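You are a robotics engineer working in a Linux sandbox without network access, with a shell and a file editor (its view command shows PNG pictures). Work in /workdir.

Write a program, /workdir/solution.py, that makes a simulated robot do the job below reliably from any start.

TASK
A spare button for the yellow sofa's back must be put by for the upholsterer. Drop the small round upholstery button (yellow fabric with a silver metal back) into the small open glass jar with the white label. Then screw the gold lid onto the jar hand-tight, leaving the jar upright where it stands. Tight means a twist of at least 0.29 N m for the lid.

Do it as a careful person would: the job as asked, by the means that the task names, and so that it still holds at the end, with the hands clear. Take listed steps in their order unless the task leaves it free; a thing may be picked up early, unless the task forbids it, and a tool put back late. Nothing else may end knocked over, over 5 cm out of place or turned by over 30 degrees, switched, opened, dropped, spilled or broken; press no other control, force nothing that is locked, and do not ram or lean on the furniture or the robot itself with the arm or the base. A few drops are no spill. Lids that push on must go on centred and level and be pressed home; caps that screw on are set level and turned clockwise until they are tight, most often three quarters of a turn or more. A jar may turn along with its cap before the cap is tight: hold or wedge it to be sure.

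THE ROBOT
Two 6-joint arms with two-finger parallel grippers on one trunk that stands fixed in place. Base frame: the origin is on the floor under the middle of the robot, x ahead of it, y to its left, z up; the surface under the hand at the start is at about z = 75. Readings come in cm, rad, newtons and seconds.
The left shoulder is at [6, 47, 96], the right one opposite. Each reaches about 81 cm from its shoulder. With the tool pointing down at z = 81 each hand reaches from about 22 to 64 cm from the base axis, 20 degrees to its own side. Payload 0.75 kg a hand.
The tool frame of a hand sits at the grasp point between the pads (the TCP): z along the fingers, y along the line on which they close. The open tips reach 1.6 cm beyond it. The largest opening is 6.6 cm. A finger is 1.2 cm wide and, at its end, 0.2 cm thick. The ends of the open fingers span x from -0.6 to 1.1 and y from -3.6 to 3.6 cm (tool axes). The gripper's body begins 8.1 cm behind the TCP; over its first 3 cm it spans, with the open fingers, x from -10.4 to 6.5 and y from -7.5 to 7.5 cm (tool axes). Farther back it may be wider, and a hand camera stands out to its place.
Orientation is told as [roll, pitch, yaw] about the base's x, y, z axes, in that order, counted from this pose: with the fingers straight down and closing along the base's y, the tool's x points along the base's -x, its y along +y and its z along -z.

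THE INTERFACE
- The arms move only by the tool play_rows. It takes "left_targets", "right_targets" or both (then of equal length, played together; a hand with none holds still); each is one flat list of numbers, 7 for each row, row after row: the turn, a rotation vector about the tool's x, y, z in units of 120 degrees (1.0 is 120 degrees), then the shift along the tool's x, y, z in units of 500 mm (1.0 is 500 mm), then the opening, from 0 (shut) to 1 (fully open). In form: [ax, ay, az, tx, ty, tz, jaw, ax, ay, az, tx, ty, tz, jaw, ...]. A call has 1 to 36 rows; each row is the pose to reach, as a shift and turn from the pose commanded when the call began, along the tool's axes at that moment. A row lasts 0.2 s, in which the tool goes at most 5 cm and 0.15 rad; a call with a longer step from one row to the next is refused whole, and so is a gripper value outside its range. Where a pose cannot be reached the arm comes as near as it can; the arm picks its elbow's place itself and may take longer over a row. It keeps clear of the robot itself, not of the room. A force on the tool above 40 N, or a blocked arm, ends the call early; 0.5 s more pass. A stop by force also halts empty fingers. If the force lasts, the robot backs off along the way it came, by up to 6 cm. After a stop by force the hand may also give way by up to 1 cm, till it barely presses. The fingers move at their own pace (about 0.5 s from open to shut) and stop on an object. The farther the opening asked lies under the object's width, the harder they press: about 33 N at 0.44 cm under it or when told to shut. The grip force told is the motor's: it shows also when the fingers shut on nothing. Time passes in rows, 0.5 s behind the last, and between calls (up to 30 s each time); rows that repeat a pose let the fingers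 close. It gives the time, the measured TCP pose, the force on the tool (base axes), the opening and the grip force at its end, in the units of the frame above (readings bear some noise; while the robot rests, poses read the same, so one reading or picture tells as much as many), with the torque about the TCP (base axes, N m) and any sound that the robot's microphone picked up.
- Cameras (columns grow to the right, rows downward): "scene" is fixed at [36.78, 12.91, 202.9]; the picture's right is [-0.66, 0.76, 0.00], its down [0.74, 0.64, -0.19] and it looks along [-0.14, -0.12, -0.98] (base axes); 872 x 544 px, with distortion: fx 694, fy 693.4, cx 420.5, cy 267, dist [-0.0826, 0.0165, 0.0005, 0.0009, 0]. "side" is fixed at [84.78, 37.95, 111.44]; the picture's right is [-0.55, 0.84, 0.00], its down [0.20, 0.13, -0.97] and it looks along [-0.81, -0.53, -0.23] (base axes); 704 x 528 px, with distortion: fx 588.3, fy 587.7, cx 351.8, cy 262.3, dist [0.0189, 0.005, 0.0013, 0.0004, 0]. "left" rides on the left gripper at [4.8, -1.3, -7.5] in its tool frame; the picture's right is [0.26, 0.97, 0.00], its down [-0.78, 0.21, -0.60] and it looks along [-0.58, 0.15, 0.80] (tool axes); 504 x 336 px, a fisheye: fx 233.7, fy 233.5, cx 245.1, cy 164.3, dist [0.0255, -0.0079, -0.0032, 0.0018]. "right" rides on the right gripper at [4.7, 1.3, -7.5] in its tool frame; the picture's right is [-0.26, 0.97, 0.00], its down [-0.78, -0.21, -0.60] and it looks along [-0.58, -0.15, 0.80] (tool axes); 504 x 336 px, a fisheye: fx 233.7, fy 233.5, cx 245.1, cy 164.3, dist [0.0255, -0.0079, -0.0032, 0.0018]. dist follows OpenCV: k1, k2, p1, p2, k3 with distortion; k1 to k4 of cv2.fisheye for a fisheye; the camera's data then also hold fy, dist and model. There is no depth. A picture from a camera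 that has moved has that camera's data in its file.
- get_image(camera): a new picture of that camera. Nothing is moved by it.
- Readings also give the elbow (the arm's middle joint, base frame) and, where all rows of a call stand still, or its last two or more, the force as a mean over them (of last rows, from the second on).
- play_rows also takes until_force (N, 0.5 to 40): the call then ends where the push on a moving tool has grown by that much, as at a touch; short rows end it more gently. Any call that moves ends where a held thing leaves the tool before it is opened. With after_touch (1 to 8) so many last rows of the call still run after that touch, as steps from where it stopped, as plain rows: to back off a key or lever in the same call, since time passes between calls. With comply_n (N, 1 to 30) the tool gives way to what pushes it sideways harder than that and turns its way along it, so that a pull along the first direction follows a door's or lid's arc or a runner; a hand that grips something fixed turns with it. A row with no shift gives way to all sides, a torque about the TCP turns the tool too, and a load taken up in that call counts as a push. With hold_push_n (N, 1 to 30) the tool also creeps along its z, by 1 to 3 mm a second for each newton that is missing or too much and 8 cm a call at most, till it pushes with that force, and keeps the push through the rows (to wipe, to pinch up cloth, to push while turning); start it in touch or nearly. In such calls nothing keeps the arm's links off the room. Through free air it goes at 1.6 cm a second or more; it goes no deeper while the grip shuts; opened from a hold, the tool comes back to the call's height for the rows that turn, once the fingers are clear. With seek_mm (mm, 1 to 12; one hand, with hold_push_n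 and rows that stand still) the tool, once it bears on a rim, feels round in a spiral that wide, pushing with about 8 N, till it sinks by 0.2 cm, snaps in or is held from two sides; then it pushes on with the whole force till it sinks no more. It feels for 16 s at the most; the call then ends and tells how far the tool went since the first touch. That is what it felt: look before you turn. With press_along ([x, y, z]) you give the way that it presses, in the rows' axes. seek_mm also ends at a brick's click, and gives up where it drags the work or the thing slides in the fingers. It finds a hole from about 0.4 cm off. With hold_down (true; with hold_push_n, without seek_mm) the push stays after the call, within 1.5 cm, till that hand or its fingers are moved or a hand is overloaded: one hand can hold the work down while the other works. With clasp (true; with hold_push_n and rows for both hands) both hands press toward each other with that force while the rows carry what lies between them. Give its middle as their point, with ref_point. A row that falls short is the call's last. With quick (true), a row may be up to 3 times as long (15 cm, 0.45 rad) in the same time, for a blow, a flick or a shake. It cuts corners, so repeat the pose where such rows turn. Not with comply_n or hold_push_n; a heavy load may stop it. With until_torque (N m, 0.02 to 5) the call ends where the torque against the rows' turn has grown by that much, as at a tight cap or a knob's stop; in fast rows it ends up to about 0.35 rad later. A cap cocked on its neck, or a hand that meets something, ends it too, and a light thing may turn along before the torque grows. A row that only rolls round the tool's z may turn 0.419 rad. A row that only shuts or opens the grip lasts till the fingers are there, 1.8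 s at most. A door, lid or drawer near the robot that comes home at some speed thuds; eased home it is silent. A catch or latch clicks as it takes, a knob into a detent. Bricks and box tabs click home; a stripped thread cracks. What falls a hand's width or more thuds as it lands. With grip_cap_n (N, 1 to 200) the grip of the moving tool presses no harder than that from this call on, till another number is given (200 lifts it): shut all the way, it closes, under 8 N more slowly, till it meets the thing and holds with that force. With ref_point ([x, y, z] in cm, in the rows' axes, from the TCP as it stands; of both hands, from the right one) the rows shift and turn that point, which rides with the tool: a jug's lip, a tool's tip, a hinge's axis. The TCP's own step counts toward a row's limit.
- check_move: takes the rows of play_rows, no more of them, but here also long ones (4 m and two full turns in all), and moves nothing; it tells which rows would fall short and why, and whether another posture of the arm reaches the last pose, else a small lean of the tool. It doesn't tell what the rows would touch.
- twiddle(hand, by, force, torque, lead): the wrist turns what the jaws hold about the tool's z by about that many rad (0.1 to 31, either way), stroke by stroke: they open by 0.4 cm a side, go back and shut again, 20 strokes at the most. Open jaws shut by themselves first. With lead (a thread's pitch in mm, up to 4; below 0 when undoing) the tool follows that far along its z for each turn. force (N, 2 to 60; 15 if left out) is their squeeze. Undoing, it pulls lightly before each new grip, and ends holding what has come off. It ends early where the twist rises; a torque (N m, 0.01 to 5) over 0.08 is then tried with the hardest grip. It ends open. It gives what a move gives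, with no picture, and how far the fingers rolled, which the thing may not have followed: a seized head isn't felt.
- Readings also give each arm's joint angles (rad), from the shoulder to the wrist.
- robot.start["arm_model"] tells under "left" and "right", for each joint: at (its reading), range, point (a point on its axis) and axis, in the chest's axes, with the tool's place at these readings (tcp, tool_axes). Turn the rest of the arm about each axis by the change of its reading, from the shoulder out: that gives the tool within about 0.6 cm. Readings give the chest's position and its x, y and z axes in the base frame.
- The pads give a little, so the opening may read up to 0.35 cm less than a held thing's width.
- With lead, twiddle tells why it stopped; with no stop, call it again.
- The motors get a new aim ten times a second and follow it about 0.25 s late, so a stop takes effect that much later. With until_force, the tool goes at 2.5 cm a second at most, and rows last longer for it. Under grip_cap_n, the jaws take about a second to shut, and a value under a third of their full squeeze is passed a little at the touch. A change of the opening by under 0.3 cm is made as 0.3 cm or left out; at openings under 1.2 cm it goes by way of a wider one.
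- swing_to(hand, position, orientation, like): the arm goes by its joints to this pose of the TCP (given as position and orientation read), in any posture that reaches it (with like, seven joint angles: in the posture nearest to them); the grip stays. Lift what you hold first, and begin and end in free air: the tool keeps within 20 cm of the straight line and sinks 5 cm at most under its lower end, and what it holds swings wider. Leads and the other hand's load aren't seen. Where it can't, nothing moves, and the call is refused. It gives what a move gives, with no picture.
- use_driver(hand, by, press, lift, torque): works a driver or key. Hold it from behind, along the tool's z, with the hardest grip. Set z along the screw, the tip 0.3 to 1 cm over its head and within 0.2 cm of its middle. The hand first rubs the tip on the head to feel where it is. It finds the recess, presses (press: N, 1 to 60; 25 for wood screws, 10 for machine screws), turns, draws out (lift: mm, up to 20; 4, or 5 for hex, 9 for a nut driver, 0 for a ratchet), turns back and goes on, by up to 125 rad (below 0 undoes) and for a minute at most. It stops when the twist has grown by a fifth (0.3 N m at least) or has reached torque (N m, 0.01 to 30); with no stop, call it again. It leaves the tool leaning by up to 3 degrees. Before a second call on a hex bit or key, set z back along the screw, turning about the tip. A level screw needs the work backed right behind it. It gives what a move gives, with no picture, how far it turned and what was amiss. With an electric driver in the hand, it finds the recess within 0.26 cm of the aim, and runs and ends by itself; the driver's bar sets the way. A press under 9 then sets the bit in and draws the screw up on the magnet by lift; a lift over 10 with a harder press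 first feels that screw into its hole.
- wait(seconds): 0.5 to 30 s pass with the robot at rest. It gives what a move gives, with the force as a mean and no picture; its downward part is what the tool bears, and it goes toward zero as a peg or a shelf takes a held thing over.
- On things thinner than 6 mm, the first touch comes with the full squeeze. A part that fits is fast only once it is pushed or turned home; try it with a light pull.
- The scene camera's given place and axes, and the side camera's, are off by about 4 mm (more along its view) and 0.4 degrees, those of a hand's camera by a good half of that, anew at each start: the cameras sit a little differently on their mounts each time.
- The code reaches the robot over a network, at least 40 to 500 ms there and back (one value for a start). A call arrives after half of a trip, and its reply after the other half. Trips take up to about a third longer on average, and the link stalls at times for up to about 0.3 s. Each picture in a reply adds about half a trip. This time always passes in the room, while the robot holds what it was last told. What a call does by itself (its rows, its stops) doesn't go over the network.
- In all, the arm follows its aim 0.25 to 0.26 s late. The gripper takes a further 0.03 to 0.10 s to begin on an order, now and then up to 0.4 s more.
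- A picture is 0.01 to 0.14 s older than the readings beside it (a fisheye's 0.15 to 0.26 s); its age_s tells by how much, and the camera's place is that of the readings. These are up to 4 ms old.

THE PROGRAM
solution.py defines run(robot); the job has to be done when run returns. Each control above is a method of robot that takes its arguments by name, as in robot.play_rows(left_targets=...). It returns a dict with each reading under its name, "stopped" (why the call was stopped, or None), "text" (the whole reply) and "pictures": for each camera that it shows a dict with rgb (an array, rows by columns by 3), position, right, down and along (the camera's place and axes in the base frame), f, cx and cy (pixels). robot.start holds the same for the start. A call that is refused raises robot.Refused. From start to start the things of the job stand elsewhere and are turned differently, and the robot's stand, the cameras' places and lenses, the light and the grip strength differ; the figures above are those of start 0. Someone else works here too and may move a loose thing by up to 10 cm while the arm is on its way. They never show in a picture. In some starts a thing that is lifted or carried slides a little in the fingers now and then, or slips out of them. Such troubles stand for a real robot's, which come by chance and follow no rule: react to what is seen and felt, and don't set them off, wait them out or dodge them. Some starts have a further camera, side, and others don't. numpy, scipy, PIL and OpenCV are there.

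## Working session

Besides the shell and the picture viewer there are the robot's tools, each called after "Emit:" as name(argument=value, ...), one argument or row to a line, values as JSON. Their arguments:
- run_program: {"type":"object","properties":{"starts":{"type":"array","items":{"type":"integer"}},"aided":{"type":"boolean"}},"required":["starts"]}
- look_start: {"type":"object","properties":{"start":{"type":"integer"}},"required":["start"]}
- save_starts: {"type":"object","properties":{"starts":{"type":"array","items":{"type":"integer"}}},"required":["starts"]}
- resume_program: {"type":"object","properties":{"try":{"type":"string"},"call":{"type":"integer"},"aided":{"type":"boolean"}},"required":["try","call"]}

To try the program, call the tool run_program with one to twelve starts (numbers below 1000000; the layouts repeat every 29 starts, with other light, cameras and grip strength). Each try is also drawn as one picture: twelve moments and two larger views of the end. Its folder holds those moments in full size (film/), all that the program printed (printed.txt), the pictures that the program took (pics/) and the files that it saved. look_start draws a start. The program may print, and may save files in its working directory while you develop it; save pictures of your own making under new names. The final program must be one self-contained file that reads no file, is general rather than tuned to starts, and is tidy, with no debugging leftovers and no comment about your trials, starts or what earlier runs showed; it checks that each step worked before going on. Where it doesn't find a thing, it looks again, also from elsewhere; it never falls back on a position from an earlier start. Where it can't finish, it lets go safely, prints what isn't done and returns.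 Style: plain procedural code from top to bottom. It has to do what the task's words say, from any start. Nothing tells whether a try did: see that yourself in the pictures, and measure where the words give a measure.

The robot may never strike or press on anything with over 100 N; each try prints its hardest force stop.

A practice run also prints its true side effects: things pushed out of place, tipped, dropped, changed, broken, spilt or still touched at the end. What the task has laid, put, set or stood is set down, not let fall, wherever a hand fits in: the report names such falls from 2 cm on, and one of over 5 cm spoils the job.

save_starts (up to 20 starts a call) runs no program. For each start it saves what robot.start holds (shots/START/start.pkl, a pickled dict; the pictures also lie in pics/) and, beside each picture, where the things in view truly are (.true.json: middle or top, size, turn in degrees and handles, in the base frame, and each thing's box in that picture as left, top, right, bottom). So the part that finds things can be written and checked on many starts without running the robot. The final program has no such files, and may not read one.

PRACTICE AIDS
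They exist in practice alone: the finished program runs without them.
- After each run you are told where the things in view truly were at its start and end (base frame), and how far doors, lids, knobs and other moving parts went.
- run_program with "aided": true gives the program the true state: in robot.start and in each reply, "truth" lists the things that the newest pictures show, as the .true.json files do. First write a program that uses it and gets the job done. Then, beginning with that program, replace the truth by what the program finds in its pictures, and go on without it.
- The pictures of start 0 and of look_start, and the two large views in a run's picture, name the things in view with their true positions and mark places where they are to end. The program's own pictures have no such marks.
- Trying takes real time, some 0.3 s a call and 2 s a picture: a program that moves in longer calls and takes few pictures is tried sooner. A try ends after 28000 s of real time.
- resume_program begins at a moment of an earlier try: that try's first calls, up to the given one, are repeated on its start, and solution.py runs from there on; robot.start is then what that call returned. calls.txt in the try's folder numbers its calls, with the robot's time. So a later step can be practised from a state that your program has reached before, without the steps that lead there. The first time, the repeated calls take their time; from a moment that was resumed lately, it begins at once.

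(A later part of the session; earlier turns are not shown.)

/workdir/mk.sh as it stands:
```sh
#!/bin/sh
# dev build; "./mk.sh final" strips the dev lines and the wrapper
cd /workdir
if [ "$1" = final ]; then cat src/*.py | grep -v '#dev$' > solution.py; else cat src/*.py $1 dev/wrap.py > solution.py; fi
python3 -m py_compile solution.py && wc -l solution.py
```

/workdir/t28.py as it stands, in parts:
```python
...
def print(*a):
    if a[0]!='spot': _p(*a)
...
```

Emit:
run_program(
  starts=[74,75,76,77,78,79,80,81,82,83,84,85],
)

```text
start 74: the program ran to its end; ended at 319 s after 229 calls; force stops 0; side effects: none; picture: runs/045_start74/film.png
truly, at the start (base frame, cm): upholstery button middle [37.7, 26.0, 75.8], turned -96.0 degrees; button jar middle [41.3, 8.6, 79.6], turned 37.0 degrees; lid middle [30.0, -7.0, 75.7], turned -90.0 degrees; spare sofa leg middle [55.0, -1.0, 87.9], turned -86.0 degrees; spare corner block middle [55.0, -1.0, 76.9], turned -86.0 degrees; armrest cover middle [58.0, -28.4, 76.5], its own corners [[45.6, -12.7, 76.5], [45.7, -42.1, 76.5], [68.4, -43.1, 76.9], [68.4, -13.9, 76.6]], 100% lying open; pressing board middle [57.8, -28.0, 75.7], turned -90.0 degrees; fabric swatch middle [54.6, 17.9, 75.1], its own corners [[48.4, 24.8, 75.2], [47.8, 11.8, 75.1], [60.7, 11.1, 75.1], [61.3, 24.1, 75.1]], 100% lying open
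truly, at the end (base frame, cm): upholstery button middle [41.3, 8.1, 76.2], turned -166.0 degrees; button jar middle [41.2, 8.3, 79.6], turned 40.0 degrees; fabric swatch middle [54.6, 33.9, 75.1], its own corners [[47.9, 40.3, 75.1], [48.3, 27.4, 75.1], [61.2, 27.6, 75.1], [60.8, 40.5, 75.1]], 100% lying open; iron heat dial middle [57.0, -63.5, 83.5], turned to 0.0 degrees (shut 0.0, open 270.0); lid middle [41.2, 8.3, 83.9], turned -18.0 degrees; armrest cover middle [58.0, -28.4, 76.5], its own corners [[45.6, -12.7, 76.5], [45.7, -42.1, 76.5], [68.4, -43.1, 76.9], [68.4, -13.9, 76.6]], 100% lying open; pressing board middle [57.8, -28.0, 75.7], turned -90.0 degrees; iron middle [57.0, -62.0, 83.2], turned -90.0 degrees; silicone iron rest middle [57.0, -62.0, 75.3], turned -90.0 degrees; fabric swatch middle [54.6, 17.9, 75.1], its own corners [[48.4, 24.8, 75.2], [47.8, 11.8, 75.1], [60.7, 11.1, 75.1], [61.3, 24.1, 75.1]], 100% lying open
truly, parts that move: iron heat dial turns from 0 (shut) to 270 (open) degrees: 0 at the start, 0 to 0 on the way, 0 at the end; dial turns from 0 (shut) to 355 (open) degrees: 0 at the start, 0 to 0 on the way, 0 at the end; sticky lint roll turns from 0 (shut) to 360 (open) degrees: -0 at the start, -0 to -0 on the way, -0 at the end
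Trying again: the button does not show where it should.

start 75: the program ran to its end; ended at 279 s after 209 calls; force stops 0; side effects: none; picture: runs/045_start75/film.png
truly, at the start (base frame, cm): upholstery button middle [29.7, -1.0, 75.8], turned 177.0 degrees; button jar middle [43.3, -0.4, 79.6], turned 63.0 degrees; lid middle [35.0, -12.0, 75.7], turned -90.0 degrees; spare sofa leg middle [60.0, -6.0, 87.9], turned -86.0 degrees; spare corner block middle [60.0, -6.0, 76.9], turned -86.0 degrees; armrest cover middle [63.0, -33.4, 76.5], its own corners [[50.6, -17.7, 76.5], [50.7, -47.1, 76.5], [73.4, -48.1, 76.9], [73.4, -18.9, 76.6]], 100% lying open; pressing board middle [62.8, -33.0, 75.7], turned -90.0 degrees; fabric swatch middle [59.6, 12.9, 75.1], its own corners [[53.4, 19.8, 75.2], [52.8, 6.8, 75.1], [65.7, 6.1, 75.1], [66.3, 19.1, 75.1]], 100% lying open
truly, at the end (base frame, cm): upholstery button middle [42.9, -0.8, 76.2], turned 117.0 degrees; button jar middle [43.1, -0.6, 79.6], turned 60.0 degrees; fabric swatch middle [59.6, 44.9, 75.1], its own corners [[53.6, 52.0, 75.1], [52.6, 39.1, 75.1], [65.5, 37.9, 75.1], [66.5, 50.8, 75.2]], 100% lying open; armrest cover middle [63.0, -33.4, 76.5], its own corners [[50.6, -17.7, 76.5], [50.7, -47.1, 76.5], [73.4, -48.1, 76.9], [73.4, -18.9, 76.6]], 100% lying open; pressing board middle [62.8, -33.0, 75.7], turned -90.0 degrees; linen drawer middle [47.0, -51.8, 63.7], slid to 0.0 (shut 0.0, open 32.0); fabric swatch middle [59.6, 28.9, 75.1], its own corners [[52.9, 35.3, 75.1], [53.3, 22.4, 75.1], [66.2, 22.6, 75.1], [65.8, 35.5, 75.1]], 100% lying open; iron heat dial middle [62.0, -68.5, 83.5], turned to 0.0 degrees (shut 0.0, open 270.0)
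truly, parts that move: linen drawer slides from 0 (shut) to 320 (open) mm: 0 at the start, 0 to 0 on the way, 0 at the end; sewing drawer slides from 0 (shut) to 320 (open) mm: 0 at the start, 0 to 0 on the way, 0 at the end; iron heat dial turns from 0 (shut) to 270 (open) degrees: 0 at the start, 0 to 0 on the way, 0 at the end; dial turns from 0 (shut) to 355 (open) degrees: 0 at the start, 0 to 0 on the way, 0 at the end

start 76: the program ran to its end; ended at 322 s after 217 calls; force stops 0; side effects: none; picture: runs/045_start76/film.png
truly, at the start (base frame, cm): upholstery button middle [46.1, 6.6, 75.8], turned -144.0 degrees; button jar middle [40.8, -5.1, 79.6], turned -124.0 degrees; lid middle [35.0, -17.0, 75.7], turned -90.0 degrees; spare sofa leg middle [60.0, -11.0, 87.9], turned -86.0 degrees; fabric swatch middle [59.6, 7.9, 75.1], its own corners [[53.4, 14.8, 75.2], [52.8, 1.8, 75.1], [65.7, 1.1, 75.1], [66.3, 14.1, 75.1]], 100% lying open
truly, at the end (base frame, cm): upholstery button middle [40.6, -5.1, 76.2], turned -112.0 degrees; button jar middle [40.7, -5.4, 79.6], turned -125.0 degrees; fabric swatch middle [59.6, 39.9, 75.1], its own corners [[53.6, 47.0, 75.1], [52.6, 34.1, 75.1], [65.5, 32.9, 75.1], [66.5, 45.8, 75.2]], 100% lying open; lid middle [40.7, -5.4, 83.9], turned 92.0 degrees; armrest cover middle [63.0, -38.4, 76.5], its own corners [[50.6, -22.7, 76.5], [50.7, -52.1, 76.5], [73.4, -53.1, 76.9], [73.4, -23.9, 76.6]], 100% lying open; pressing board middle [62.8, -38.0, 75.7], turned -90.0 degrees; fabric swatch middle [59.6, 55.9, 75.1], its own corners [[52.8, 62.2, 75.1], [53.4, 49.3, 75.1], [66.3, 49.7, 75.1], [65.7, 62.6, 75.1]], 100% lying open
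truly, parts that move: dial turns from 0 (shut) to 355 (open) degrees: 0 at the start, 0 to 0 on the way, 0 at the end
Trying again: the button does not show where it should.

start 77: the program ran to its end; ended at 274 s after 206 calls; force stops 0; side effects: none; picture: runs/045_start77/film.png
truly, at the start (base frame, cm): upholstery button middle [36.5, -7.5, 75.8], turned -96.0 degrees; button jar middle [45.6, -12.4, 79.6], turned 90.0 degrees; lid middle [35.0, -17.0, 75.7], turned -90.0 degrees; spare sofa leg middle [60.0, -11.0, 87.9], turned -86.0 degrees; fabric swatch middle [59.6, 7.9, 75.1], its own corners [[53.4, 14.8, 75.2], [52.8, 1.8, 75.1], [65.7, 1.1, 75.1], [66.3, 14.1, 75.1]], 100% lying open; spare corner block middle [60.0, -11.0, 76.9], turned -86.0 degrees
truly, at the end (base frame, cm): upholstery button middle [45.5, -13.8, 76.2], turned -55.0 degrees; button jar middle [45.6, -13.5, 79.6], turned 92.0 degrees; lid middle [45.6, -13.5, 83.9], turned 100.0 degrees; fabric swatch middle [59.6, 39.9, 75.1], its own corners [[53.6, 47.0, 75.1], [52.6, 34.1, 75.1], [65.5, 32.9, 75.1], [66.5, 45.8, 75.2]], 100% lying open; armrest cover middle [63.0, -38.4, 76.5], its own corners [[50.6, -22.7, 76.5], [50.7, -52.1, 76.5], [73.4, -53.1, 76.9], [73.4, -23.9, 76.6]], 100% lying open; pressing board middle [62.8, -38.0, 75.7], turned -90.0 degrees; fabric swatch middle [59.6, 23.9, 75.1], its own corners [[52.9, 30.3, 75.1], [53.3, 17.4, 75.1], [66.2, 17.6, 75.1], [65.8, 30.5, 75.1]], 100% lying open
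truly, parts that move: dial turns from 0 (shut) to 355 (open) degrees: 0 at the start, 0 to 0 on the way, 0 at the end

start 78: the program ran to its end; ended at 432 s after 255 calls; force stops 0; side effects: none; picture: runs/045_start78/film.png
truly, at the start (base frame, cm): upholstery button middle [33.1, 11.5, 75.8], turned 107.0 degrees; button jar middle [49.0, -2.2, 79.6], turned -152.0 degrees; lid middle [40.0, -17.0, 75.7], turned -90.0 degrees; spare sofa leg middle [65.0, -11.0, 87.9], turned -86.0 degrees; spare corner block middle [65.0, -11.0, 76.9], turned -86.0 degrees
truly, at the end (base frame, cm): upholstery button middle [48.8, -3.5, 76.2], turned 149.0 degrees; button jar middle [48.9, -3.9, 79.6], turned -169.0 degrees; fabric swatch middle [64.6, 39.9, 75.1], its own corners [[58.6, 47.0, 75.1], [57.6, 34.0, 75.1], [70.5, 32.9, 75.1], [71.5, 45.8, 75.2]], 100% lying open
truly, parts that move: dial turns from 0 (shut) to 355 (open) degrees: 0 at the start, 0 to 0 on the way, 0 at the end
Trying again: the button is not where it was seen.

start 79: the program ran to its end; ended at 294 s after 201 calls; force stops 0; side effects: none; picture: runs/045_start79/film.png
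truly, at the start (base frame, cm): upholstery button middle [39.1, 12.8, 75.8], turned -18.0 degrees; button jar middle [38.6, -2.5, 79.6], turned 29.0 degrees; lid middle [35.0, -12.0, 75.7], turned -90.0 degrees; spare sofa leg middle [60.0, -6.0, 87.9], turned -86.0 degrees; spare corner block middle [60.0, -6.0, 76.9], turned -86.0 degrees; fabric swatch middle [59.6, 12.9, 75.1], its own corners [[53.4, 19.8, 75.2], [52.8, 6.8, 75.1], [65.7, 6.1, 75.1], [66.3, 19.1, 75.1]], 100% lying open; armrest cover middle [63.0, -33.4, 76.5], its own corners [[50.6, -17.7, 76.5], [50.7, -47.1, 76.5], [73.4, -48.1, 76.9], [73.4, -18.9, 76.6]], 100% lying open; pressing board middle [62.8, -33.0, 75.7], turned -90.0 degrees; fabric swatch middle [59.6, 28.9, 75.1], its own corners [[52.9, 35.3, 75.1], [53.3, 22.4, 75.1], [66.2, 22.6, 75.1], [65.8, 35.5, 75.1]], 100% lying open
truly, at the end (base frame, cm): upholstery button middle [38.0, -2.7, 76.2], turned 14.0 degrees; button jar middle [38.3, -2.8, 79.6], turned 26.0 degrees; fabric swatch middle [59.6, 44.9, 75.1], its own corners [[53.6, 52.0, 75.1], [52.6, 39.1, 75.1], [65.5, 37.9, 75.1], [66.5, 50.8, 75.2]], 100% lying open; fabric swatch middle [59.6, 28.9, 75.1], its own corners [[52.9, 35.3, 75.1], [53.3, 22.4, 75.1], [66.2, 22.6, 75.1], [65.8, 35.5, 75.1]], 100% lying open; armrest cover middle [63.0, -33.4, 76.5], its own corners [[50.6, -17.7, 76.5], [50.7, -47.1, 76.5], [73.4, -48.1, 76.9], [73.4, -18.9, 76.6]], 100% lying open; pressing board middle [62.8, -33.0, 75.7], turned -90.0 degrees; lid middle [38.3, -2.8, 83.9], turned -23.0 degrees; fabric swatch middle [59.6, 60.9, 75.1], its own corners [[52.8, 67.2, 75.1], [53.4, 54.3, 75.1], [66.3, 54.7, 75.1], [65.7, 67.6, 75.1]], 100% lying open
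truly, parts that move: dial turns from 0 (shut) to 355 (open) degrees: 0 at the start, 0 to 0 on the way, 0 at the end

start 80: the program ran to its end; ended at 311 s after 207 calls; force stops 0; side effects: none; picture: runs/045_start80/film.png
truly, at the start (base frame, cm): upholstery button middle [46.3, 5.3, 75.8], turned 36.0 degrees; button jar middle [46.0, -4.3, 79.6], turned -163.0 degrees; lid middle [35.0, -12.0, 75.7], turned -90.0 degrees; spare sofa leg middle [60.0, -6.0, 87.9], turned -86.0 degrees; fabric swatch middle [59.6, 12.9, 75.1], its own corners [[53.4, 19.7, 75.2], [52.8, 6.8, 75.1], [65.7, 6.1, 75.1], [66.3, 19.0, 75.1]], 100% lying open; spare corner block middle [60.0, -6.0, 76.9], turned -86.0 degrees; fabric swatch middle [59.6, 28.9, 75.1], its own corners [[52.9, 35.3, 75.1], [53.3, 22.4, 75.1], [66.2, 22.6, 75.1], [65.8, 35.5, 75.1]], 100% lying open
truly, at the end (base frame, cm): upholstery button middle [46.2, -4.0, 76.2], turned 59.0 degrees; button jar middle [46.3, -4.1, 79.6], turned -167.0 degrees; fabric swatch middle [59.6, 44.9, 75.1], its own corners [[53.6, 52.0, 75.1], [52.6, 39.0, 75.1], [65.5, 37.9, 75.1], [66.5, 50.8, 75.2]], 100% lying open; armrest cover middle [63.0, -33.4, 76.5], its own corners [[50.6, -17.7, 76.5], [50.7, -47.1, 76.5], [73.4, -48.1, 76.9], [73.4, -18.9, 76.6]], 100% lying open; fabric swatch middle [59.6, 28.9, 75.1], its own corners [[52.9, 35.3, 75.1], [53.3, 22.4, 75.1], [66.2, 22.6, 75.1], [65.8, 35.5, 75.1]], 100% lying open; pressing board middle [62.8, -33.0, 75.7], turned -90.0 degrees; lid middle [46.3, -4.1, 83.9], turned 91.0 degrees
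truly, parts that move: dial turns from 0 (shut) to 355 (open) degrees: 0 at the start, 0 to 0 on the way, 0 at the end

start 81: the program ran to its end; ended at 323 s after 220 calls; force stops 0; side effects: none; picture: runs/045_start81/film.png
truly, at the start (base frame, cm): upholstery button middle [47.6, 14.8, 75.8], turned 134.0 degrees; button jar middle [41.0, 2.5, 79.6], turned -24.0 degrees; lid middle [35.0, -17.0, 75.7], turned -90.0 degrees; fabric swatch middle [59.6, 7.9, 75.1], its own corners [[53.4, 14.7, 75.2], [52.8, 1.8, 75.1], [65.7, 1.1, 75.1], [66.3, 14.0, 75.1]], 100% lying open; spare sofa leg middle [60.0, -11.0, 87.9], turned -86.0 degrees; fabric swatch middle [59.6, 23.9, 75.1], its own corners [[52.9, 30.3, 75.1], [53.3, 17.4, 75.1], [66.2, 17.6, 75.1], [65.8, 30.5, 75.1]], 100% lying open
truly, at the end (base frame, cm): upholstery button middle [40.5, 1.9, 76.2], turned 102.0 degrees; button jar middle [40.7, 1.7, 79.6], turned -36.0 degrees; fabric swatch middle [59.6, 39.9, 75.1], its own corners [[53.6, 47.0, 75.1], [52.6, 34.0, 75.1], [65.5, 32.9, 75.1], [66.5, 45.8, 75.2]], 100% lying open; fabric swatch middle [59.6, 55.9, 75.1], its own corners [[52.8, 62.2, 75.1], [53.4, 49.3, 75.1], [66.3, 49.7, 75.1], [65.7, 62.6, 75.1]], 100% lying open; armrest cover middle [63.0, -38.4, 76.5], its own corners [[50.6, -22.7, 76.5], [50.7, -52.1, 76.5], [73.4, -53.1, 76.9], [73.4, -23.9, 76.6]], 100% lying open; pressing board middle [62.8, -38.0, 75.7], turned -90.0 degrees; fabric swatch middle [59.6, 23.9, 75.1], its own corners [[52.9, 30.3, 75.1], [53.3, 17.4, 75.1], [66.2, 17.6, 75.1], [65.8, 30.5, 75.1]], 100% lying open
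truly, parts that move: sticky lint roll turns from 0 (shut) to 360 (open) degrees: -0 at the start, -0 to -0 on the way, -0 at the end; dial turns from 0 (shut) to 355 (open) degrees: 0 at the start, 0 to 0 on the way, 0 at the end
Trying again: the button does not show where it should.

start 82: the program ran to its end; ended at 293 s after 200 calls; force stops 0; side effects: none; picture: runs/045_start82/film.png
truly, at the start (base frame, cm): upholstery button middle [29.6, 9.1, 75.8], turned 44.0 degrees; button jar middle [28.8, -3.3, 79.6], turned -125.0 degrees; lid middle [35.0, -17.0, 75.7], turned -90.0 degrees; spare sofa leg middle [60.0, -11.0, 87.9], turned -86.0 degrees
truly, at the end (base frame, cm): upholstery button middle [28.3, -3.6, 76.2], turned 70.0 degrees; button jar middle [28.6, -3.5, 79.6], turned -122.0 degrees; fabric swatch middle [59.6, 39.9, 75.1], its own corners [[53.6, 47.0, 75.1], [52.6, 34.1, 75.1], [65.5, 32.9, 75.1], [66.5, 45.8, 75.2]], 100% lying open; lid middle [28.6, -3.5, 83.9], turned 53.0 degrees; armrest cover middle [63.0, -38.4, 76.5], its own corners [[50.6, -22.7, 76.5], [50.7, -52.1, 76.5], [73.4, -53.1, 76.9], [73.4, -23.9, 76.6]], 100% lying open; pressing board middle [62.8, -38.0, 75.7], turned -90.0 degrees; fabric swatch middle [59.6, 55.9, 75.1], its own corners [[52.8, 62.2, 75.1], [53.4, 49.3, 75.1], [66.3, 49.7, 75.1], [65.7, 62.6, 75.1]], 100% lying open
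truly, parts that move: sewing drawer slides from 0 (shut) to 320 (open) mm: 0 at the start, 0 to 0 on the way, 0 at the end; linen drawer slides from 0 (shut) to 320 (open) mm: 0 at the start, 0 to 0 on the way, 0 at the end

start 83: the program ran to its end; ended at 288 s after 218 calls; force stops 0; side effects: none; picture: runs/045_start83/film.png
truly, at the start (base frame, cm): upholstery button middle [34.4, 18.8, 75.8], turned 49.0 degrees; button jar middle [39.3, -1.3, 79.6], turned 64.0 degrees; lid middle [35.0, -12.0, 75.7], turned -90.0 degrees; spare sofa leg middle [60.0, -6.0, 87.9], turned -86.0 degrees; fabric swatch middle [59.6, 12.9, 75.1], its own corners [[53.4, 19.8, 75.2], [52.8, 6.8, 75.1], [65.7, 6.1, 75.1], [66.3, 19.1, 75.1]], 100% lying open; spare corner block middle [60.0, -6.0, 76.9], turned -86.0 degrees; fabric swatch middle [59.6, 28.9, 75.1], its own corners [[52.9, 35.3, 75.1], [53.3, 22.4, 75.1], [66.2, 22.6, 75.1], [65.8, 35.5, 75.1]], 100% lying open
truly, at the end (base frame, cm): upholstery button middle [39.3, -1.6, 76.2], turned 92.0 degrees; button jar middle [39.0, -2.3, 79.6], turned 57.0 degrees; fabric swatch middle [59.6, 44.9, 75.1], its own corners [[53.6, 52.0, 75.1], [52.6, 39.1, 75.1], [65.5, 37.9, 75.1], [66.5, 50.8, 75.2]], 100% lying open; fabric swatch middle [59.6, 28.9, 75.1], its own corners [[52.9, 35.3, 75.1], [53.3, 22.4, 75.1], [66.2, 22.6, 75.1], [65.8, 35.5, 75.1]], 100% lying open; armrest cover middle [63.0, -33.4, 76.5], its own corners [[50.6, -17.7, 76.5], [50.7, -47.1, 76.5], [73.4, -48.1, 76.9], [73.4, -18.9, 76.6]], 100% lying open; pressing board middle [62.8, -33.0, 75.7], turned -90.0 degrees; lid middle [39.0, -2.3, 83.9], turned 53.0 degrees
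truly, parts that move: dial turns from 0 (shut) to 355 (open) degrees: 0 at the start, 0 to 0 on the way, 0 at the end

start 84: the program ran to its end; ended at 391 s after 230 calls; force stops 0; side effects: none; picture: runs/045_start84/film.png
truly, at the start (base frame, cm): upholstery button middle [37.7, 11.3, 75.8], turned -17.0 degrees; button jar middle [34.8, 2.0, 79.6], turned 47.0 degrees; lid middle [35.0, -12.0, 75.7], turned -90.0 degrees; spare sofa leg middle [60.0, -6.0, 87.9], turned -86.0 degrees; spare corner block middle [60.0, -6.0, 76.9], turned -86.0 degrees; fabric swatch middle [59.6, 12.9, 75.1], its own corners [[53.4, 19.8, 75.2], [52.8, 6.8, 75.1], [65.7, 6.1, 75.1], [66.3, 19.1, 75.1]], 100% lying open; fabric swatch middle [59.6, 28.9, 75.1], its own corners [[52.9, 35.3, 75.1], [53.3, 22.4, 75.1], [66.2, 22.6, 75.1], [65.8, 35.5, 75.1]], 100% lying open; sewing drawer middle [47.0, 24.7, 63.7], slid to 0.0 (shut 0.0, open 32.0); armrest cover middle [63.0, -33.4, 76.5], its own corners [[50.6, -17.7, 76.5], [50.7, -47.1, 76.5], [73.4, -48.1, 76.9], [73.4, -18.9, 76.6]], 100% lying open
truly, at the end (base frame, cm): upholstery button middle [32.7, 1.1, 76.2], turned -30.0 degrees; button jar middle [32.7, 0.9, 79.6], turned 12.0 degrees; fabric swatch middle [59.6, 44.9, 75.1], its own corners [[53.6, 52.0, 75.1], [52.6, 39.1, 75.1], [65.5, 37.9, 75.1], [66.5, 50.8, 75.2]], 100% lying open; armrest cover middle [63.0, -33.4, 76.5], its own corners [[50.6, -17.7, 76.5], [50.7, -47.1, 76.5], [73.4, -48.1, 76.9], [73.4, -18.9, 76.6]], 100% lying open; pressing board middle [62.8, -33.0, 75.7], turned -90.0 degrees; fabric swatch middle [59.6, 28.9, 75.1], its own corners [[52.9, 35.3, 75.1], [53.3, 22.4, 75.1], [66.2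, 22.6, 75.1], [65.8, 35.5, 75.1]], 100% lying open; linen drawer middle [47.0, -51.8, 63.7], slid to 0.0 (shut 0.0, open 32.0)
truly, parts that move: sewing drawer slides from 0 (shut) to 320 (open) mm: 0 at the start, 0 to 0 on the way, 0 at the end; linen drawer slides from 0 (shut) to 320 (open) mm: 0 at the start, 0 to 0 on the way, 0 at the end

start 85: the program ran to its end; ended at 280 s after 202 calls; force stops 0; side effects: none; picture: runs/045_start85/film.png
truly, at the start (base frame, cm): upholstery button middle [22.8, 1.4, 75.8], turned -135.0 degrees; button jar middle [42.8, 0.0, 79.6], turned 179.0 degrees; lid middle [30.0, -17.0, 75.7], turned -90.0 degrees; spare sofa leg middle [55.0, -11.0, 87.9], turned -86.0 degrees; fabric swatch middle [54.6, 7.9, 75.1], its own corners [[48.4, 14.7, 75.2], [47.8, 1.8, 75.1], [60.7, 1.1, 75.1], [61.3, 14.1, 75.1]], 100% lying open; spare corner block middle [55.0, -11.0, 76.9], turned -86.0 degrees; fabric swatch middle [54.6, 23.9, 75.1], its own corners [[47.9, 30.3, 75.1], [48.3, 17.4, 75.1], [61.2, 17.6, 75.1], [60.8, 30.5, 75.1]], 100% lying open
truly, at the end (base frame, cm): upholstery button middle [42.3, 0.4, 76.2], turned -15.0 degrees; button jar middle [42.6, -0.1, 79.6], turned 175.0 degrees; fabric swatch middle [54.6, 39.9, 75.1], its own corners [[48.6, 47.0, 75.1], [47.6, 34.0, 75.1], [60.5, 32.9, 75.1], [61.5, 45.8, 75.2]], 100% lying open; armrest cover middle [58.0, -38.4, 76.5], its own corners [[45.6, -22.7, 76.5], [45.7, -52.1, 76.5], [68.4, -53.1, 76.9], [68.4, -23.9, 76.6]], 100% lying open; pressing board middle [57.8, -38.0, 75.7], turned -90.0 degrees; fabric swatch middle [54.6, 55.9, 75.1], its own corners [[47.8, 62.2, 75.1], [48.4, 49.3, 75.1], [61.3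, 49.7, 75.1], [60.7, 62.6, 75.1]], 100% lying open; fabric swatch middle [54.6, 23.9, 75.1], its own corners [[47.9, 30.3, 75.1], [48.3, 17.4, 75.1], [61.2, 17.6, 75.1], [60.8, 30.5, 75.1]], 100% lying open; spare sofa leg middle [55.0, -11.0, 87.9], turned -86.0 degrees; sticky lint roll middle [66.3, 45.0, 77.6], turned to -0.0 degrees (shut 0.0, open 360.0)
truly, parts that move: sticky lint roll turns from 0 (shut) to 360 (open) degrees: -0 at the start, -0 to -0 on the way, -0 at the end; dial turns from 0 (shut) to 355 (open) degrees: 0 at the start, 0 to 0 on the way, 0 at the end
```

```bash
cd /workdir && ls runs/045_start75 runs/045_start75/film && cat dev/truth.py && cat res.py | head -40; tail -5 runs/045_start84/calls.txt | cut -c1-250
```

```text
runs/045_start75:
calls.txt
film
film.png
pics
printed.txt
solution.py

runs/045_start75/film:
00_0s.png
01_7s.png
02_25s.png
03_47s.png
04_58s.png
05_84s.png
06_101s.png
07_129s.png
08_161s.png
09_199s.png
10_234s.png
11_279s.png
def run(robot):
    seen={}
    for c in ('scene','left','right'):
        for t in robot.get_image(camera=c).get('truth',[]): seen[t['name']]=t
    for k in('lid','button jar'): print(k, {a:b for a,b in seen.get(k,{}).items() if a not in('box',)})
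# res.py run call devfile : builds solution.py that restores the arm state after that call and runs step(robot)
import pickle,sys,base64,os
run,n,f=sys.argv[1],int(sys.argv[2]),sys.argv[3]
L=pickle.load(open(f'/workdir/runs/{run}/log.pkl','rb'))
st={k:v for k,v in L[0][2].items() if k not in('pictures','truth','text')}
blob=base64.b64encode(pickle.dumps((st,L[n+1][3],L[n+1][4]))).decode()
open('/workdir/dev/_r.py','w').write(open(f).read()+f'''
def run(robot):
    import pickle,base64
    st,rd,ar=pickle.loads(base64.b64decode("{blob}"))
    set_up_arms(st); readings.update(rd)
    for h in ar: arms[h].update(ar[h])
    step(robot)
''')
os.system('/workdir/mk.sh dev/_r.py')
226 375.7 s get_image
227 378.6 s play_rows
228 384.6 s play_rows
229 386.3 s play_rows
230 390.6 s play_rows
```

View /workdir/runs/045_start84/film.png

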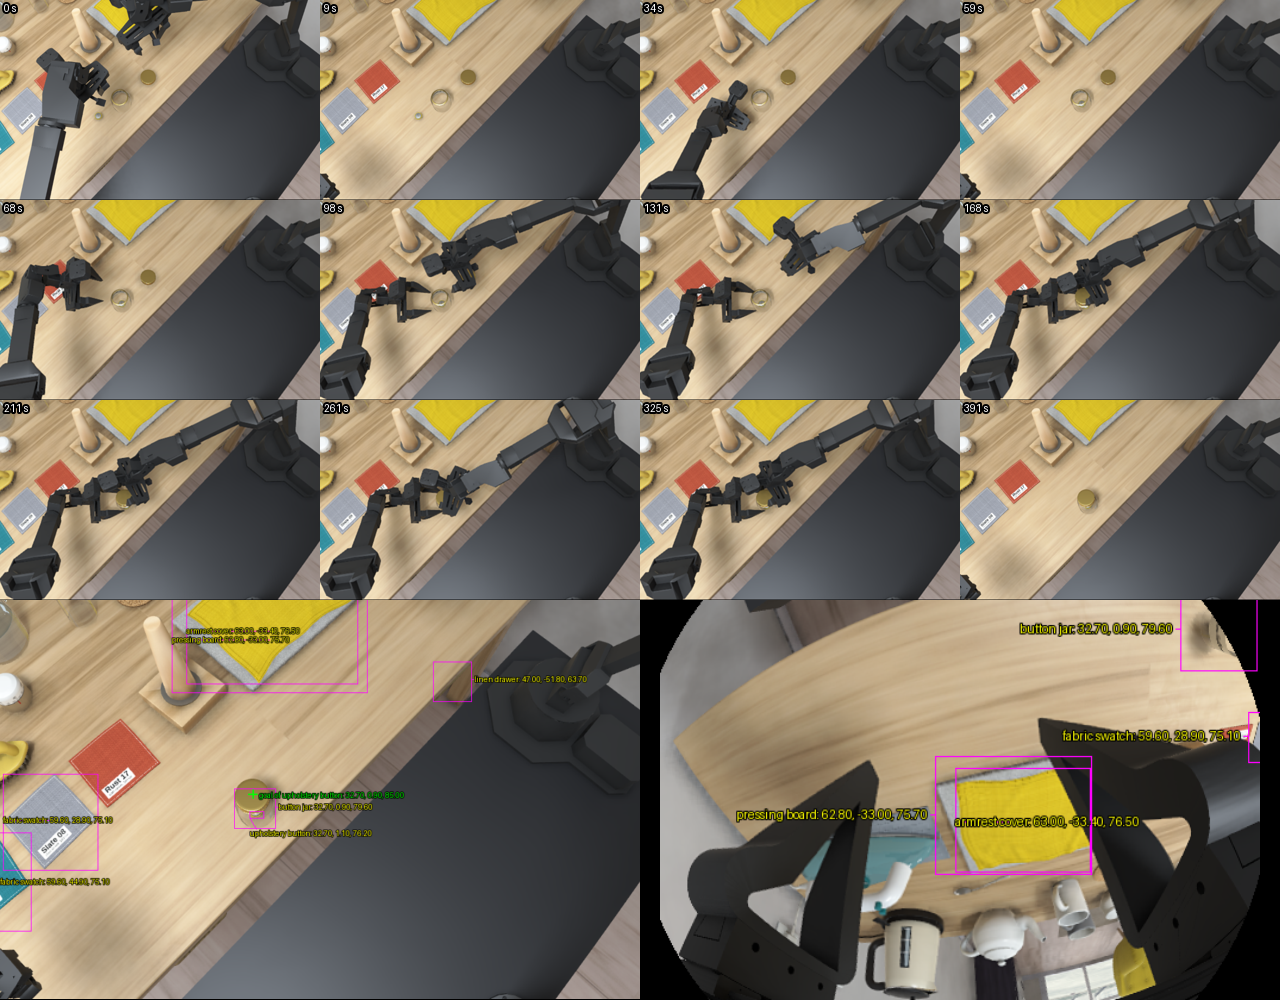

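```bash
cd /workdir && cp solution.py final_045.py && ls runs/045_start84/pics | grep png | tr '\n' ' '; echo; grep -n get_image runs/045_start84/calls.txt | awk '{print $1}' | tr '\n' ' '; head -3 runs/045_start84/calls.txt
```

```text
000_left.png 000_right.png 000_scene.png 000_side.png 004_scene.png 005_scene.png 006_scene.png 010_left.png 014_left.png 016_left.png 023_left.png 033_left.png 041_scene.png 042_scene.png 043_scene.png 047_left.png 049_left.png 053_left.png 057_right.png 059_right.png 063_right.png 065_right.png 071_right.png 073_right.png 075_right.png 084_right.png 089_left.png 096_left.png 102_left.png 108_left.png 112_left.png 116_left.png 123_right.png 146_right.png 171_right.png 195_right.png 221_right.png 244_right.png 263_right.png 
3:3 4:4 5:5 8:8 11:11 13:13 19:19 26:26 32:32 33:33 34:34 37:37 39:39 42:42 45:45 47:47 50:50 52:52 56:56 58:58 60:60 67:67 71:71 77:77 82:82 87:87 90:90 94:94 100:100 120:120 142:142 163:163 187:187 208:208 226:226 1 3.5 s play_rows
2 7.0 s play_rows
3 7.4 s get_image
```

```bash
cd /workdir && cat > seatcall.py <<'E'
import sys,glob,os
for d in sorted(glob.glob(f'runs/{sys.argv[1]}_start*')):
    pics=sorted(os.path.basename(p) for p in glob.glob(d+'/pics/*.png') if not os.path.basename(p).startswith('000'))
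    L=[l.split() for l in open(d+'/calls.txt')]
    g=[int(l[0]) for l in L if 'get_image' in l]
    cams=[p[4:-4] for p in pics]
    t=cams[-1]; i=len(cams)-1
    while cams[i-1]==t: i-=1
    print(d,len(g)==len(cams),t,'seat',g[i],'looks',g[i:],'last',L[-1][0])
E
python seatcall.py 045; cp dev/truth.py solution.py
```

```text
runs/045_start74 True right seat 125 looks [125, 141, 163, 183, 205, 225] last 229
runs/045_start75 True right seat 103 looks [103, 119, 140, 161, 184, 205] last 209
runs/045_start76 True right seat 110 looks [110, 126, 148, 170, 192, 213] last 217
runs/045_start77 True right seat 95 looks [95, 111, 133, 159, 181, 202] last 206
runs/045_start78 True right seat 126 looks [126, 146, 167, 189, 210, 234, 251] last 255
runs/045_start79 True right seat 95 looks [95, 111, 133, 156, 177, 197] last 201
runs/045_start80 True right seat 100 looks [100, 116, 138, 159, 182, 203] last 207
runs/045_start81 True right seat 110 looks [110, 130, 152, 174, 195, 216] last 220
runs/045_start82 True right seat 96 looks [96, 112, 134, 156, 177, 196] last 200
runs/045_start83 True right seat 94 looks [94, 110, 132, 154, 175, 197, 214] last 218
runs/045_start84 True right seat 100 looks [100, 120, 142, 163, 187, 208, 226] last 230
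runs/045_start85 True right seat 95 looks [95, 111, 133, 155, 177, 198] last 202
```

Emit:
resume_program(
  try="045_start84",
  call=100,
  aided=true,
)

```text
start 84: the program ran to its end; ended at 178 s after 3 calls; force stops 0; side effects: button jar is still touched; button jar/cap is still touched; picture: runs/046_start84/film.png
truly, at the start (base frame, cm): upholstery button middle [37.7, 11.3, 75.8], turned -17.0 degrees; button jar middle [34.8, 2.0, 79.6], turned 47.0 degrees; lid middle [35.0, -12.0, 75.7], turned -90.0 degrees; spare sofa leg middle [60.0, -6.0, 87.9], turned -86.0 degrees; spare corner block middle [60.0, -6.0, 76.9], turned -86.0 degrees; fabric swatch middle [59.6, 12.9, 75.1], its own corners [[53.4, 19.8, 75.2], [52.8, 6.8, 75.1], [65.7, 6.1, 75.1], [66.3, 19.1, 75.1]], 100% lying open; fabric swatch middle [59.6, 28.9, 75.1], its own corners [[52.9, 35.3, 75.1], [53.3, 22.4, 75.1], [66.2, 22.6, 75.1], [65.8, 35.5, 75.1]], 100% lying open; sewing drawer middle [47.0, 24.7, 63.7], slid to 0.0 (shut 0.0, open 32.0); armrest cover middle [63.0, -33.4, 76.5], its own corners [[50.6, -17.7, 76.5], [50.7, -47.1, 76.5], [73.4, -48.1, 76.9], [73.4, -18.9, 76.6]], 100% lying open
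truly, at the end (base frame, cm): upholstery button middle [33.0, 1.7, 76.2], turned -17.0 degrees; button jar middle [33.1, 1.4, 79.7], turned 26.0 degrees; lid middle [33.1, 1.4, 84.2], turned -27.0 degrees; fabric swatch middle [59.6, 12.9, 75.1], its own corners [[53.4, 19.8, 75.2], [52.8, 6.8, 75.1], [65.7, 6.1, 75.1], [66.3, 19.1, 75.1]], 100% lying open; spare corner block middle [60.0, -6.0, 76.9], turned -86.0 degrees; spare sofa leg middle [60.0, -6.0, 87.9], turned -86.0 degrees; sewing drawer middle [47.0, 24.7, 63.7], slid to 0.0 (shut 0.0, open 32.0); fabric swatch middle [59.6, 28.9, 75.1], its own corners [[52.9, 35.3, 75.1], [53.3, 22.4, 75.1], [66.2, 22.6, 75.1], [65.8, 35.5, 75.1]], 100% lying open
truly, parts that move: sewing drawer slides from 0 (shut) to 320 (open) mm: 0 at the start, 0 to 0 on the way, 0 at the end; linen drawer slides from 0 (shut) to 320 (open) mm: 0 at the start, 0 to 0 on the way, 0 at the end
lid {'name': 'lid', 'centre': [33.1, 1.4, 84.2], 'size': [5.8, 5.7, 1.5], 'yaw': -27.0, 'tilt': 0, 'foot_top_z': [83.4, 85.0]}
button jar {'name': 'button jar', 'centre': [33.1, 1.4, 79.7], 'size': [6.8, 6.8, 9.3], 'yaw': 26.0, 'tilt': 0, 'foot_top_z': [75.0, 84.3]}
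```

Emit:
resume_program(
  try="045_start84",
  call=226,
  aided=true,
)

```text
start 84: the program ran to its end; ended at 378 s after 3 calls; force stops 0; side effects: none; picture: runs/047_start84/film.png
truly, at the start (base frame, cm): upholstery button middle [37.7, 11.3, 75.8], turned -17.0 degrees; button jar middle [34.8, 2.0, 79.6], turned 47.0 degrees; lid middle [35.0, -12.0, 75.7], turned -90.0 degrees; spare sofa leg middle [60.0, -6.0, 87.9], turned -86.0 degrees; spare corner block middle [60.0, -6.0, 76.9], turned -86.0 degrees; fabric swatch middle [59.6, 12.9, 75.1], its own corners [[53.4, 19.8, 75.2], [52.8, 6.8, 75.1], [65.7, 6.1, 75.1], [66.3, 19.1, 75.1]], 100% lying open; fabric swatch middle [59.6, 28.9, 75.1], its own corners [[52.9, 35.3, 75.1], [53.3, 22.4, 75.1], [66.2, 22.6, 75.1], [65.8, 35.5, 75.1]], 100% lying open; sewing drawer middle [47.0, 24.7, 63.7], slid to 0.0 (shut 0.0, open 32.0); armrest cover middle [63.0, -33.4, 76.5], its own corners [[50.6, -17.7, 76.5], [50.7, -47.1, 76.5], [73.4, -48.1, 76.9], [73.4, -18.9, 76.6]], 100% lying open
truly, at the end (base frame, cm): upholstery button middle [32.7, 1.1, 76.2], turned -30.0 degrees; button jar middle [32.7, 0.9, 79.6], turned 12.0 degrees; lid middle [32.7, 0.9, 83.9], turned 53.0 degrees; fabric swatch middle [59.6, 12.9, 75.1], its own corners [[53.4, 19.8, 75.2], [52.8, 6.8, 75.1], [65.7, 6.1, 75.1], [66.3, 19.1, 75.1]], 100% lying open; spare corner block middle [60.0, -6.0, 76.9], turned -86.0 degrees; spare sofa leg middle [60.0, -6.0, 87.9], turned -86.0 degrees; sewing drawer middle [47.0, 24.7, 63.7], slid to 0.0 (shut 0.0, open 32.0); fabric swatch middle [59.6, 28.9, 75.1], its own corners [[52.9, 35.3, 75.1], [53.3, 22.4, 75.1], [66.2, 22.6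, 75.1], [65.8, 35.5, 75.1]], 100% lying open
truly, parts that move: sewing drawer slides from 0 (shut) to 320 (open) mm: 0 at the start, 0 to 0 on the way, 0 at the end
lid {'name': 'lid', 'centre': [32.7, 0.9, 83.9], 'size': [5.8, 5.7, 1.5], 'yaw': 53.0, 'tilt': 0, 'foot_top_z': [83.2, 84.7]}
button jar {'name': 'button jar', 'centre': [32.7, 0.9, 79.6], 'size': [6.8, 6.8, 9.3], 'yaw': 12.0, 'tilt': 0, 'foot_top_z': [75.0, 84.3]}
```

Emit:
resume_program(
  try="045_start75",
  call=103,
  aided=true,
)

```text
start 75: the program ran to its end; ended at 141 s after 3 calls; force stops 0; side effects: button jar is still touched; button jar/cap is still touched; picture: runs/048_start75/film.png
truly, at the start (base frame, cm): upholstery button middle [29.7, -1.0, 75.8], turned 177.0 degrees; button jar middle [43.3, -0.4, 79.6], turned 63.0 degrees; lid middle [35.0, -12.0, 75.7], turned -90.0 degrees; spare sofa leg middle [60.0, -6.0, 87.9], turned -86.0 degrees; spare corner block middle [60.0, -6.0, 76.9], turned -86.0 degrees; armrest cover middle [63.0, -33.4, 76.5], its own corners [[50.6, -17.7, 76.5], [50.7, -47.1, 76.5], [73.4, -48.1, 76.9], [73.4, -18.9, 76.6]], 100% lying open; pressing board middle [62.8, -33.0, 75.7], turned -90.0 degrees; fabric swatch middle [59.6, 12.9, 75.1], its own corners [[53.4, 19.8, 75.2], [52.8, 6.8, 75.1], [65.7, 6.1, 75.1], [66.3, 19.1, 75.1]], 100% lying open
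truly, at the end (base frame, cm): upholstery button middle [43.1, -0.8, 76.3], turned 121.0 degrees; button jar middle [43.3, -0.6, 79.7], turned 64.0 degrees; lid middle [43.3, -0.6, 84.2], turned -15.0 degrees; spare sofa leg middle [60.0, -6.0, 87.9], turned -86.0 degrees; spare corner block middle [60.0, -6.0, 76.9], turned -86.0 degrees; fabric swatch middle [59.6, 12.9, 75.1], its own corners [[53.4, 19.8, 75.2], [52.8, 6.8, 75.1], [65.7, 6.1, 75.1], [66.3, 19.1, 75.1]], 100% lying open; sewing drawer middle [47.0, 24.7, 63.7], slid to 0.0 (shut 0.0, open 32.0); fabric swatch middle [59.6, 28.9, 75.1], its own corners [[52.9, 35.3, 75.1], [53.3, 22.4, 75.1], [66.2, 22.6, 75.1], [65.8, 35.5, 75.1]], 100% lying open; pressing board middle [62.8, -33.0, 75.7], turned -90.0 degrees; armrest cover middle [63.0, -33.4, 76.5], its own corners [[50.6, -17.7, 76.5], [50.7, -47.1, 76.5], [73.4, -48.1, 76.9], [73.4, -18.9, 76.6]], 100% lying open; scrubbing brush middle [74.0, 30.3, 79.2], turned -94.0 degrees; dial middle [85.0, 18.0, 79.8], turned to 0.0 degrees (shut 0.0, open 355.0); kitchen timer middle [85.0, 18.0, 76.7], turned -90.0 degrees
truly, parts that move: linen drawer slides from 0 (shut) to 320 (open) mm: 0 at the start, 0 to 0 on the way, 0 at the end; sewing drawer slides from 0 (shut) to 320 (open) mm: 0 at the start, 0 to 0 on the way, 0 at the end; iron heat dial turns from 0 (shut) to 270 (open) degrees: 0 at the start, 0 to 0 on the way, 0 at the end; dial turns from 0 (shut) to 355 (open) degrees: 0 at the start, 0 to 0 on the way, 0 at the end
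lid {'name': 'lid', 'centre': [43.3, -0.6, 84.2], 'size': [5.8, 5.7, 1.5], 'yaw': -15.0, 'tilt': 0, 'foot_top_z': [83.4, 85.0]}
button jar {'name': 'button jar', 'centre': [43.3, -0.6, 79.7], 'size': [6.8, 6.8, 9.3], 'yaw': 64.0, 'tilt': 0, 'foot_top_z': [75.0, 84.3]}
```

Emit:
resume_program(
  try="045_start75",
  call=205,
  aided=true,
)

```text
start 75: the program ran to its end; ended at 266 s after 3 calls; force stops 0; side effects: none; picture: runs/049_start75/film.png
truly, at the start (base frame, cm): upholstery button middle [29.7, -1.0, 75.8], turned 177.0 degrees; button jar middle [43.3, -0.4, 79.6], turned 63.0 degrees; lid middle [35.0, -12.0, 75.7], turned -90.0 degrees; spare sofa leg middle [60.0, -6.0, 87.9], turned -86.0 degrees; spare corner block middle [60.0, -6.0, 76.9], turned -86.0 degrees; armrest cover middle [63.0, -33.4, 76.5], its own corners [[50.6, -17.7, 76.5], [50.7, -47.1, 76.5], [73.4, -48.1, 76.9], [73.4, -18.9, 76.6]], 100% lying open; pressing board middle [62.8, -33.0, 75.7], turned -90.0 degrees; fabric swatch middle [59.6, 12.9, 75.1], its own corners [[53.4, 19.8, 75.2], [52.8, 6.8, 75.1], [65.7, 6.1, 75.1], [66.3, 19.1, 75.1]], 100% lying open
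truly, at the end (base frame, cm): upholstery button middle [42.9, -0.8, 76.2], turned 117.0 degrees; button jar middle [43.1, -0.6, 79.6], turned 60.0 degrees; lid middle [43.1, -0.6, 83.9], turned 71.0 degrees; fabric swatch middle [59.6, 12.9, 75.1], its own corners [[53.4, 19.8, 75.2], [52.8, 6.8, 75.1], [65.7, 6.1, 75.1], [66.3, 19.1, 75.1]], 100% lying open; spare sofa leg middle [60.0, -6.0, 87.9], turned -86.0 degrees; spare corner block middle [60.0, -6.0, 76.9], turned -86.0 degrees; sewing drawer middle [47.0, 24.7, 63.7], slid to 0.0 (shut 0.0, open 32.0); fabric swatch middle [59.6, 28.9, 75.1], its own corners [[52.9, 35.3, 75.1], [53.3, 22.4, 75.1], [66.2, 22.6, 75.1], [65.8, 35.5, 75.1]], 100% lying open; scrubbing brush middle [74.0, 30.3, 79.2], turned -94.0 degrees; pressing board middle [62.8, -33.0, 75.7], turned -90.0 degrees; armrest cover middle [63.0, -33.4, 76.5], its own corners [[50.6, -17.7, 76.5], [50.7, -47.1, 76.5], [73.4, -48.1, 76.9], [73.4, -18.9, 76.6]], 100% lying open; dial middle [85.0, 18.0, 79.8], turned to 0.0 degrees (shut 0.0, open 355.0); kitchen timer middle [85.0, 18.0, 76.7], turned -90.0 degrees; fabric swatch middle [59.6, 44.9, 75.1], its own corners [[53.6, 52.0, 75.1], [52.6, 39.1, 75.1], [65.5, 37.9, 75.1], [66.5, 50.8, 75.2]], 100% lying open
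truly, parts that move: sewing drawer slides from 0 (shut) to 320 (open) mm: 0 at the start, 0 to 0 on the way, 0 at the end; dial turns from 0 (shut) to 355 (open) degrees: 0 at the start, 0 to 0 on the way, 0 at the end
lid {'name': 'lid', 'centre': [43.1, -0.6, 83.9], 'size': [5.8, 5.7, 1.5], 'yaw': 71.0, 'tilt': 0, 'foot_top_z': [83.1, 84.6]}
button jar {'name': 'button jar', 'centre': [43.1, -0.6, 79.6], 'size': [6.8, 6.8, 9.3], 'yaw': 60.0, 'tilt': 0, 'foot_top_z': [75.0, 84.3]}
```

Emit:
resume_program(
  try="045_start78",
  call=126,
  aided=true,
)

```text
start 78: the program ran to its end; ended at 223 s after 3 calls; force stops 0; side effects: button jar is still touched; button jar/cap is still touched; picture: runs/050_start78/film.png
truly, at the start (base frame, cm): upholstery button middle [33.1, 11.5, 75.8], turned 107.0 degrees; button jar middle [49.0, -2.2, 79.6], turned -152.0 degrees; lid middle [40.0, -17.0, 75.7], turned -90.0 degrees; spare sofa leg middle [65.0, -11.0, 87.9], turned -86.0 degrees; spare corner block middle [65.0, -11.0, 76.9], turned -86.0 degrees
truly, at the end (base frame, cm): upholstery button middle [48.8, -2.3, 76.2], turned 162.0 degrees; button jar middle [49.0, -2.8, 79.7], turned -156.0 degrees; lid middle [49.0, -2.7, 84.2], turned 0.0 degrees; spare sofa leg middle [65.0, -11.0, 87.9], turned -86.0 degrees; fabric swatch middle [64.6, 7.9, 75.1], its own corners [[58.4, 14.7, 75.2], [57.8, 1.8, 75.1], [70.7, 1.1, 75.1], [71.3, 14.0, 75.1]], 100% lying open; spare corner block middle [65.0, -11.0, 76.9], turned -86.0 degrees; fabric swatch middle [64.6, 23.9, 75.1], its own corners [[57.9, 30.3, 75.1], [58.3, 17.4, 75.1], [71.2, 17.6, 75.1], [70.8, 30.5, 75.1]], 100% lying open; scrubbing brush middle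 [79.0, 25.3, 79.2], turned -94.0 degrees; pressing board middle [67.8, -38.0, 75.7], turned -90.0 degrees; armrest cover middle [68.0, -38.4, 76.5], its own corners [[55.6, -22.7, 76.5], [55.7, -52.1, 76.5], [78.4, -53.1, 76.9], [78.4, -23.9, 76.6]], 100% lying open; dial middle [90.0, 13.0, 79.8], turned to 0.0 degrees (shut 0.0, open 355.0); kitchen timer middle [90.0, 13.0, 76.7], turned -90.0 degrees; fabric swatch middle [64.6, 39.9, 75.1], its own corners [[58.6, 47.0, 75.1], [57.6, 34.0, 75.1], [70.5, 32.9, 75.1], [71.5, 45.8, 75.2]], 100% lying open
truly, parts that move: dial turns from 0 (shut) to 355 (open) degrees: 0 at the start, 0 to 0 on the way, 0 at the end; linen drawer slides from 0 (shut) to 320 (open) mm: 0 at the start, 0 to 0 on the way, 0 at the end
lid {'name': 'lid', 'centre': [49.0, -2.7, 84.2], 'size': [5.8, 5.7, 1.5], 'yaw': 0.0, 'tilt': 0, 'foot_top_z': [83.4, 85.0]}
button jar {'name': 'button jar', 'centre': [49.0, -2.8, 79.7], 'size': [6.8, 6.8, 9.3], 'yaw': -156.0, 'tilt': 0, 'foot_top_z': [75.0, 84.3]}
```

Emit:
resume_program(
  try="045_start78",
  call=251,
  aided=true,
)

```text
start 78: the program ran to its end; ended at 420 s after 3 calls; force stops 0; side effects: none; picture: runs/051_start78/film.png
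truly, at the start (base frame, cm): upholstery button middle [33.1, 11.5, 75.8], turned 107.0 degrees; button jar middle [49.0, -2.2, 79.6], turned -152.0 degrees; lid middle [40.0, -17.0, 75.7], turned -90.0 degrees; spare sofa leg middle [65.0, -11.0, 87.9], turned -86.0 degrees; spare corner block middle [65.0, -11.0, 76.9], turned -86.0 degrees
truly, at the end (base frame, cm): upholstery button middle [48.8, -3.5, 76.2], turned 149.0 degrees; button jar middle [48.9, -3.9, 79.6], turned -169.0 degrees; lid middle [48.9, -3.9, 83.9], turned 77.0 degrees; spare sofa leg middle [65.0, -11.0, 87.9], turned -86.0 degrees; fabric swatch middle [64.6, 7.9, 75.1], its own corners [[58.4, 14.7, 75.2], [57.8, 1.8, 75.1], [70.7, 1.1, 75.1], [71.3, 14.0, 75.1]], 100% lying open; spare corner block middle [65.0, -11.0, 76.9], turned -86.0 degrees; fabric swatch middle [64.6, 23.9, 75.1], its own corners [[57.9, 30.3, 75.1], [58.3, 17.4, 75.1], [71.2, 17.6, 75.1], [70.8, 30.5, 75.1]], 100% lying open; scrubbing brush middle [79.0, 25.3, 79.2], turned -94.0 degrees; pressing board middle [67.8, -38.0, 75.7], turned -90.0 degrees; armrest cover middle [68.0, -38.4, 76.5], its own corners [[55.6, -22.7, 76.5], [55.7, -52.1, 76.5], [78.4, -53.1, 76.9], [78.4, -23.9, 76.6]], 100% lying open; fabric swatch middle [64.6, 39.9, 75.1], its own corners [[58.6, 47.0, 75.1], [57.6, 34.0, 75.1], [70.5, 32.9, 75.1], [71.5, 45.8, 75.2]], 100% lying open; dial middle [90.0, 13.0, 79.8], turned to 0.0 degrees (shut 0.0, open 355.0); kitchen timer middle [90.0, 13.0, 76.7], turned -90.0 degrees
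truly, parts that move: dial turns from 0 (shut) to 355 (open) degrees: 0 at the start, 0 to 0 on the way, 0 at the end
lid {'name': 'lid', 'centre': [48.9, -3.9, 83.9], 'size': [5.8, 5.7, 1.5], 'yaw': 77.0, 'tilt': 0, 'foot_top_z': [83.1, 84.6]}
button jar {'name': 'button jar', 'centre': [48.9, -3.9, 79.6], 'size': [6.8, 6.8, 9.3], 'yaw': -169.0, 'tilt': 0, 'foot_top_z': [75.0, 84.3]}
```

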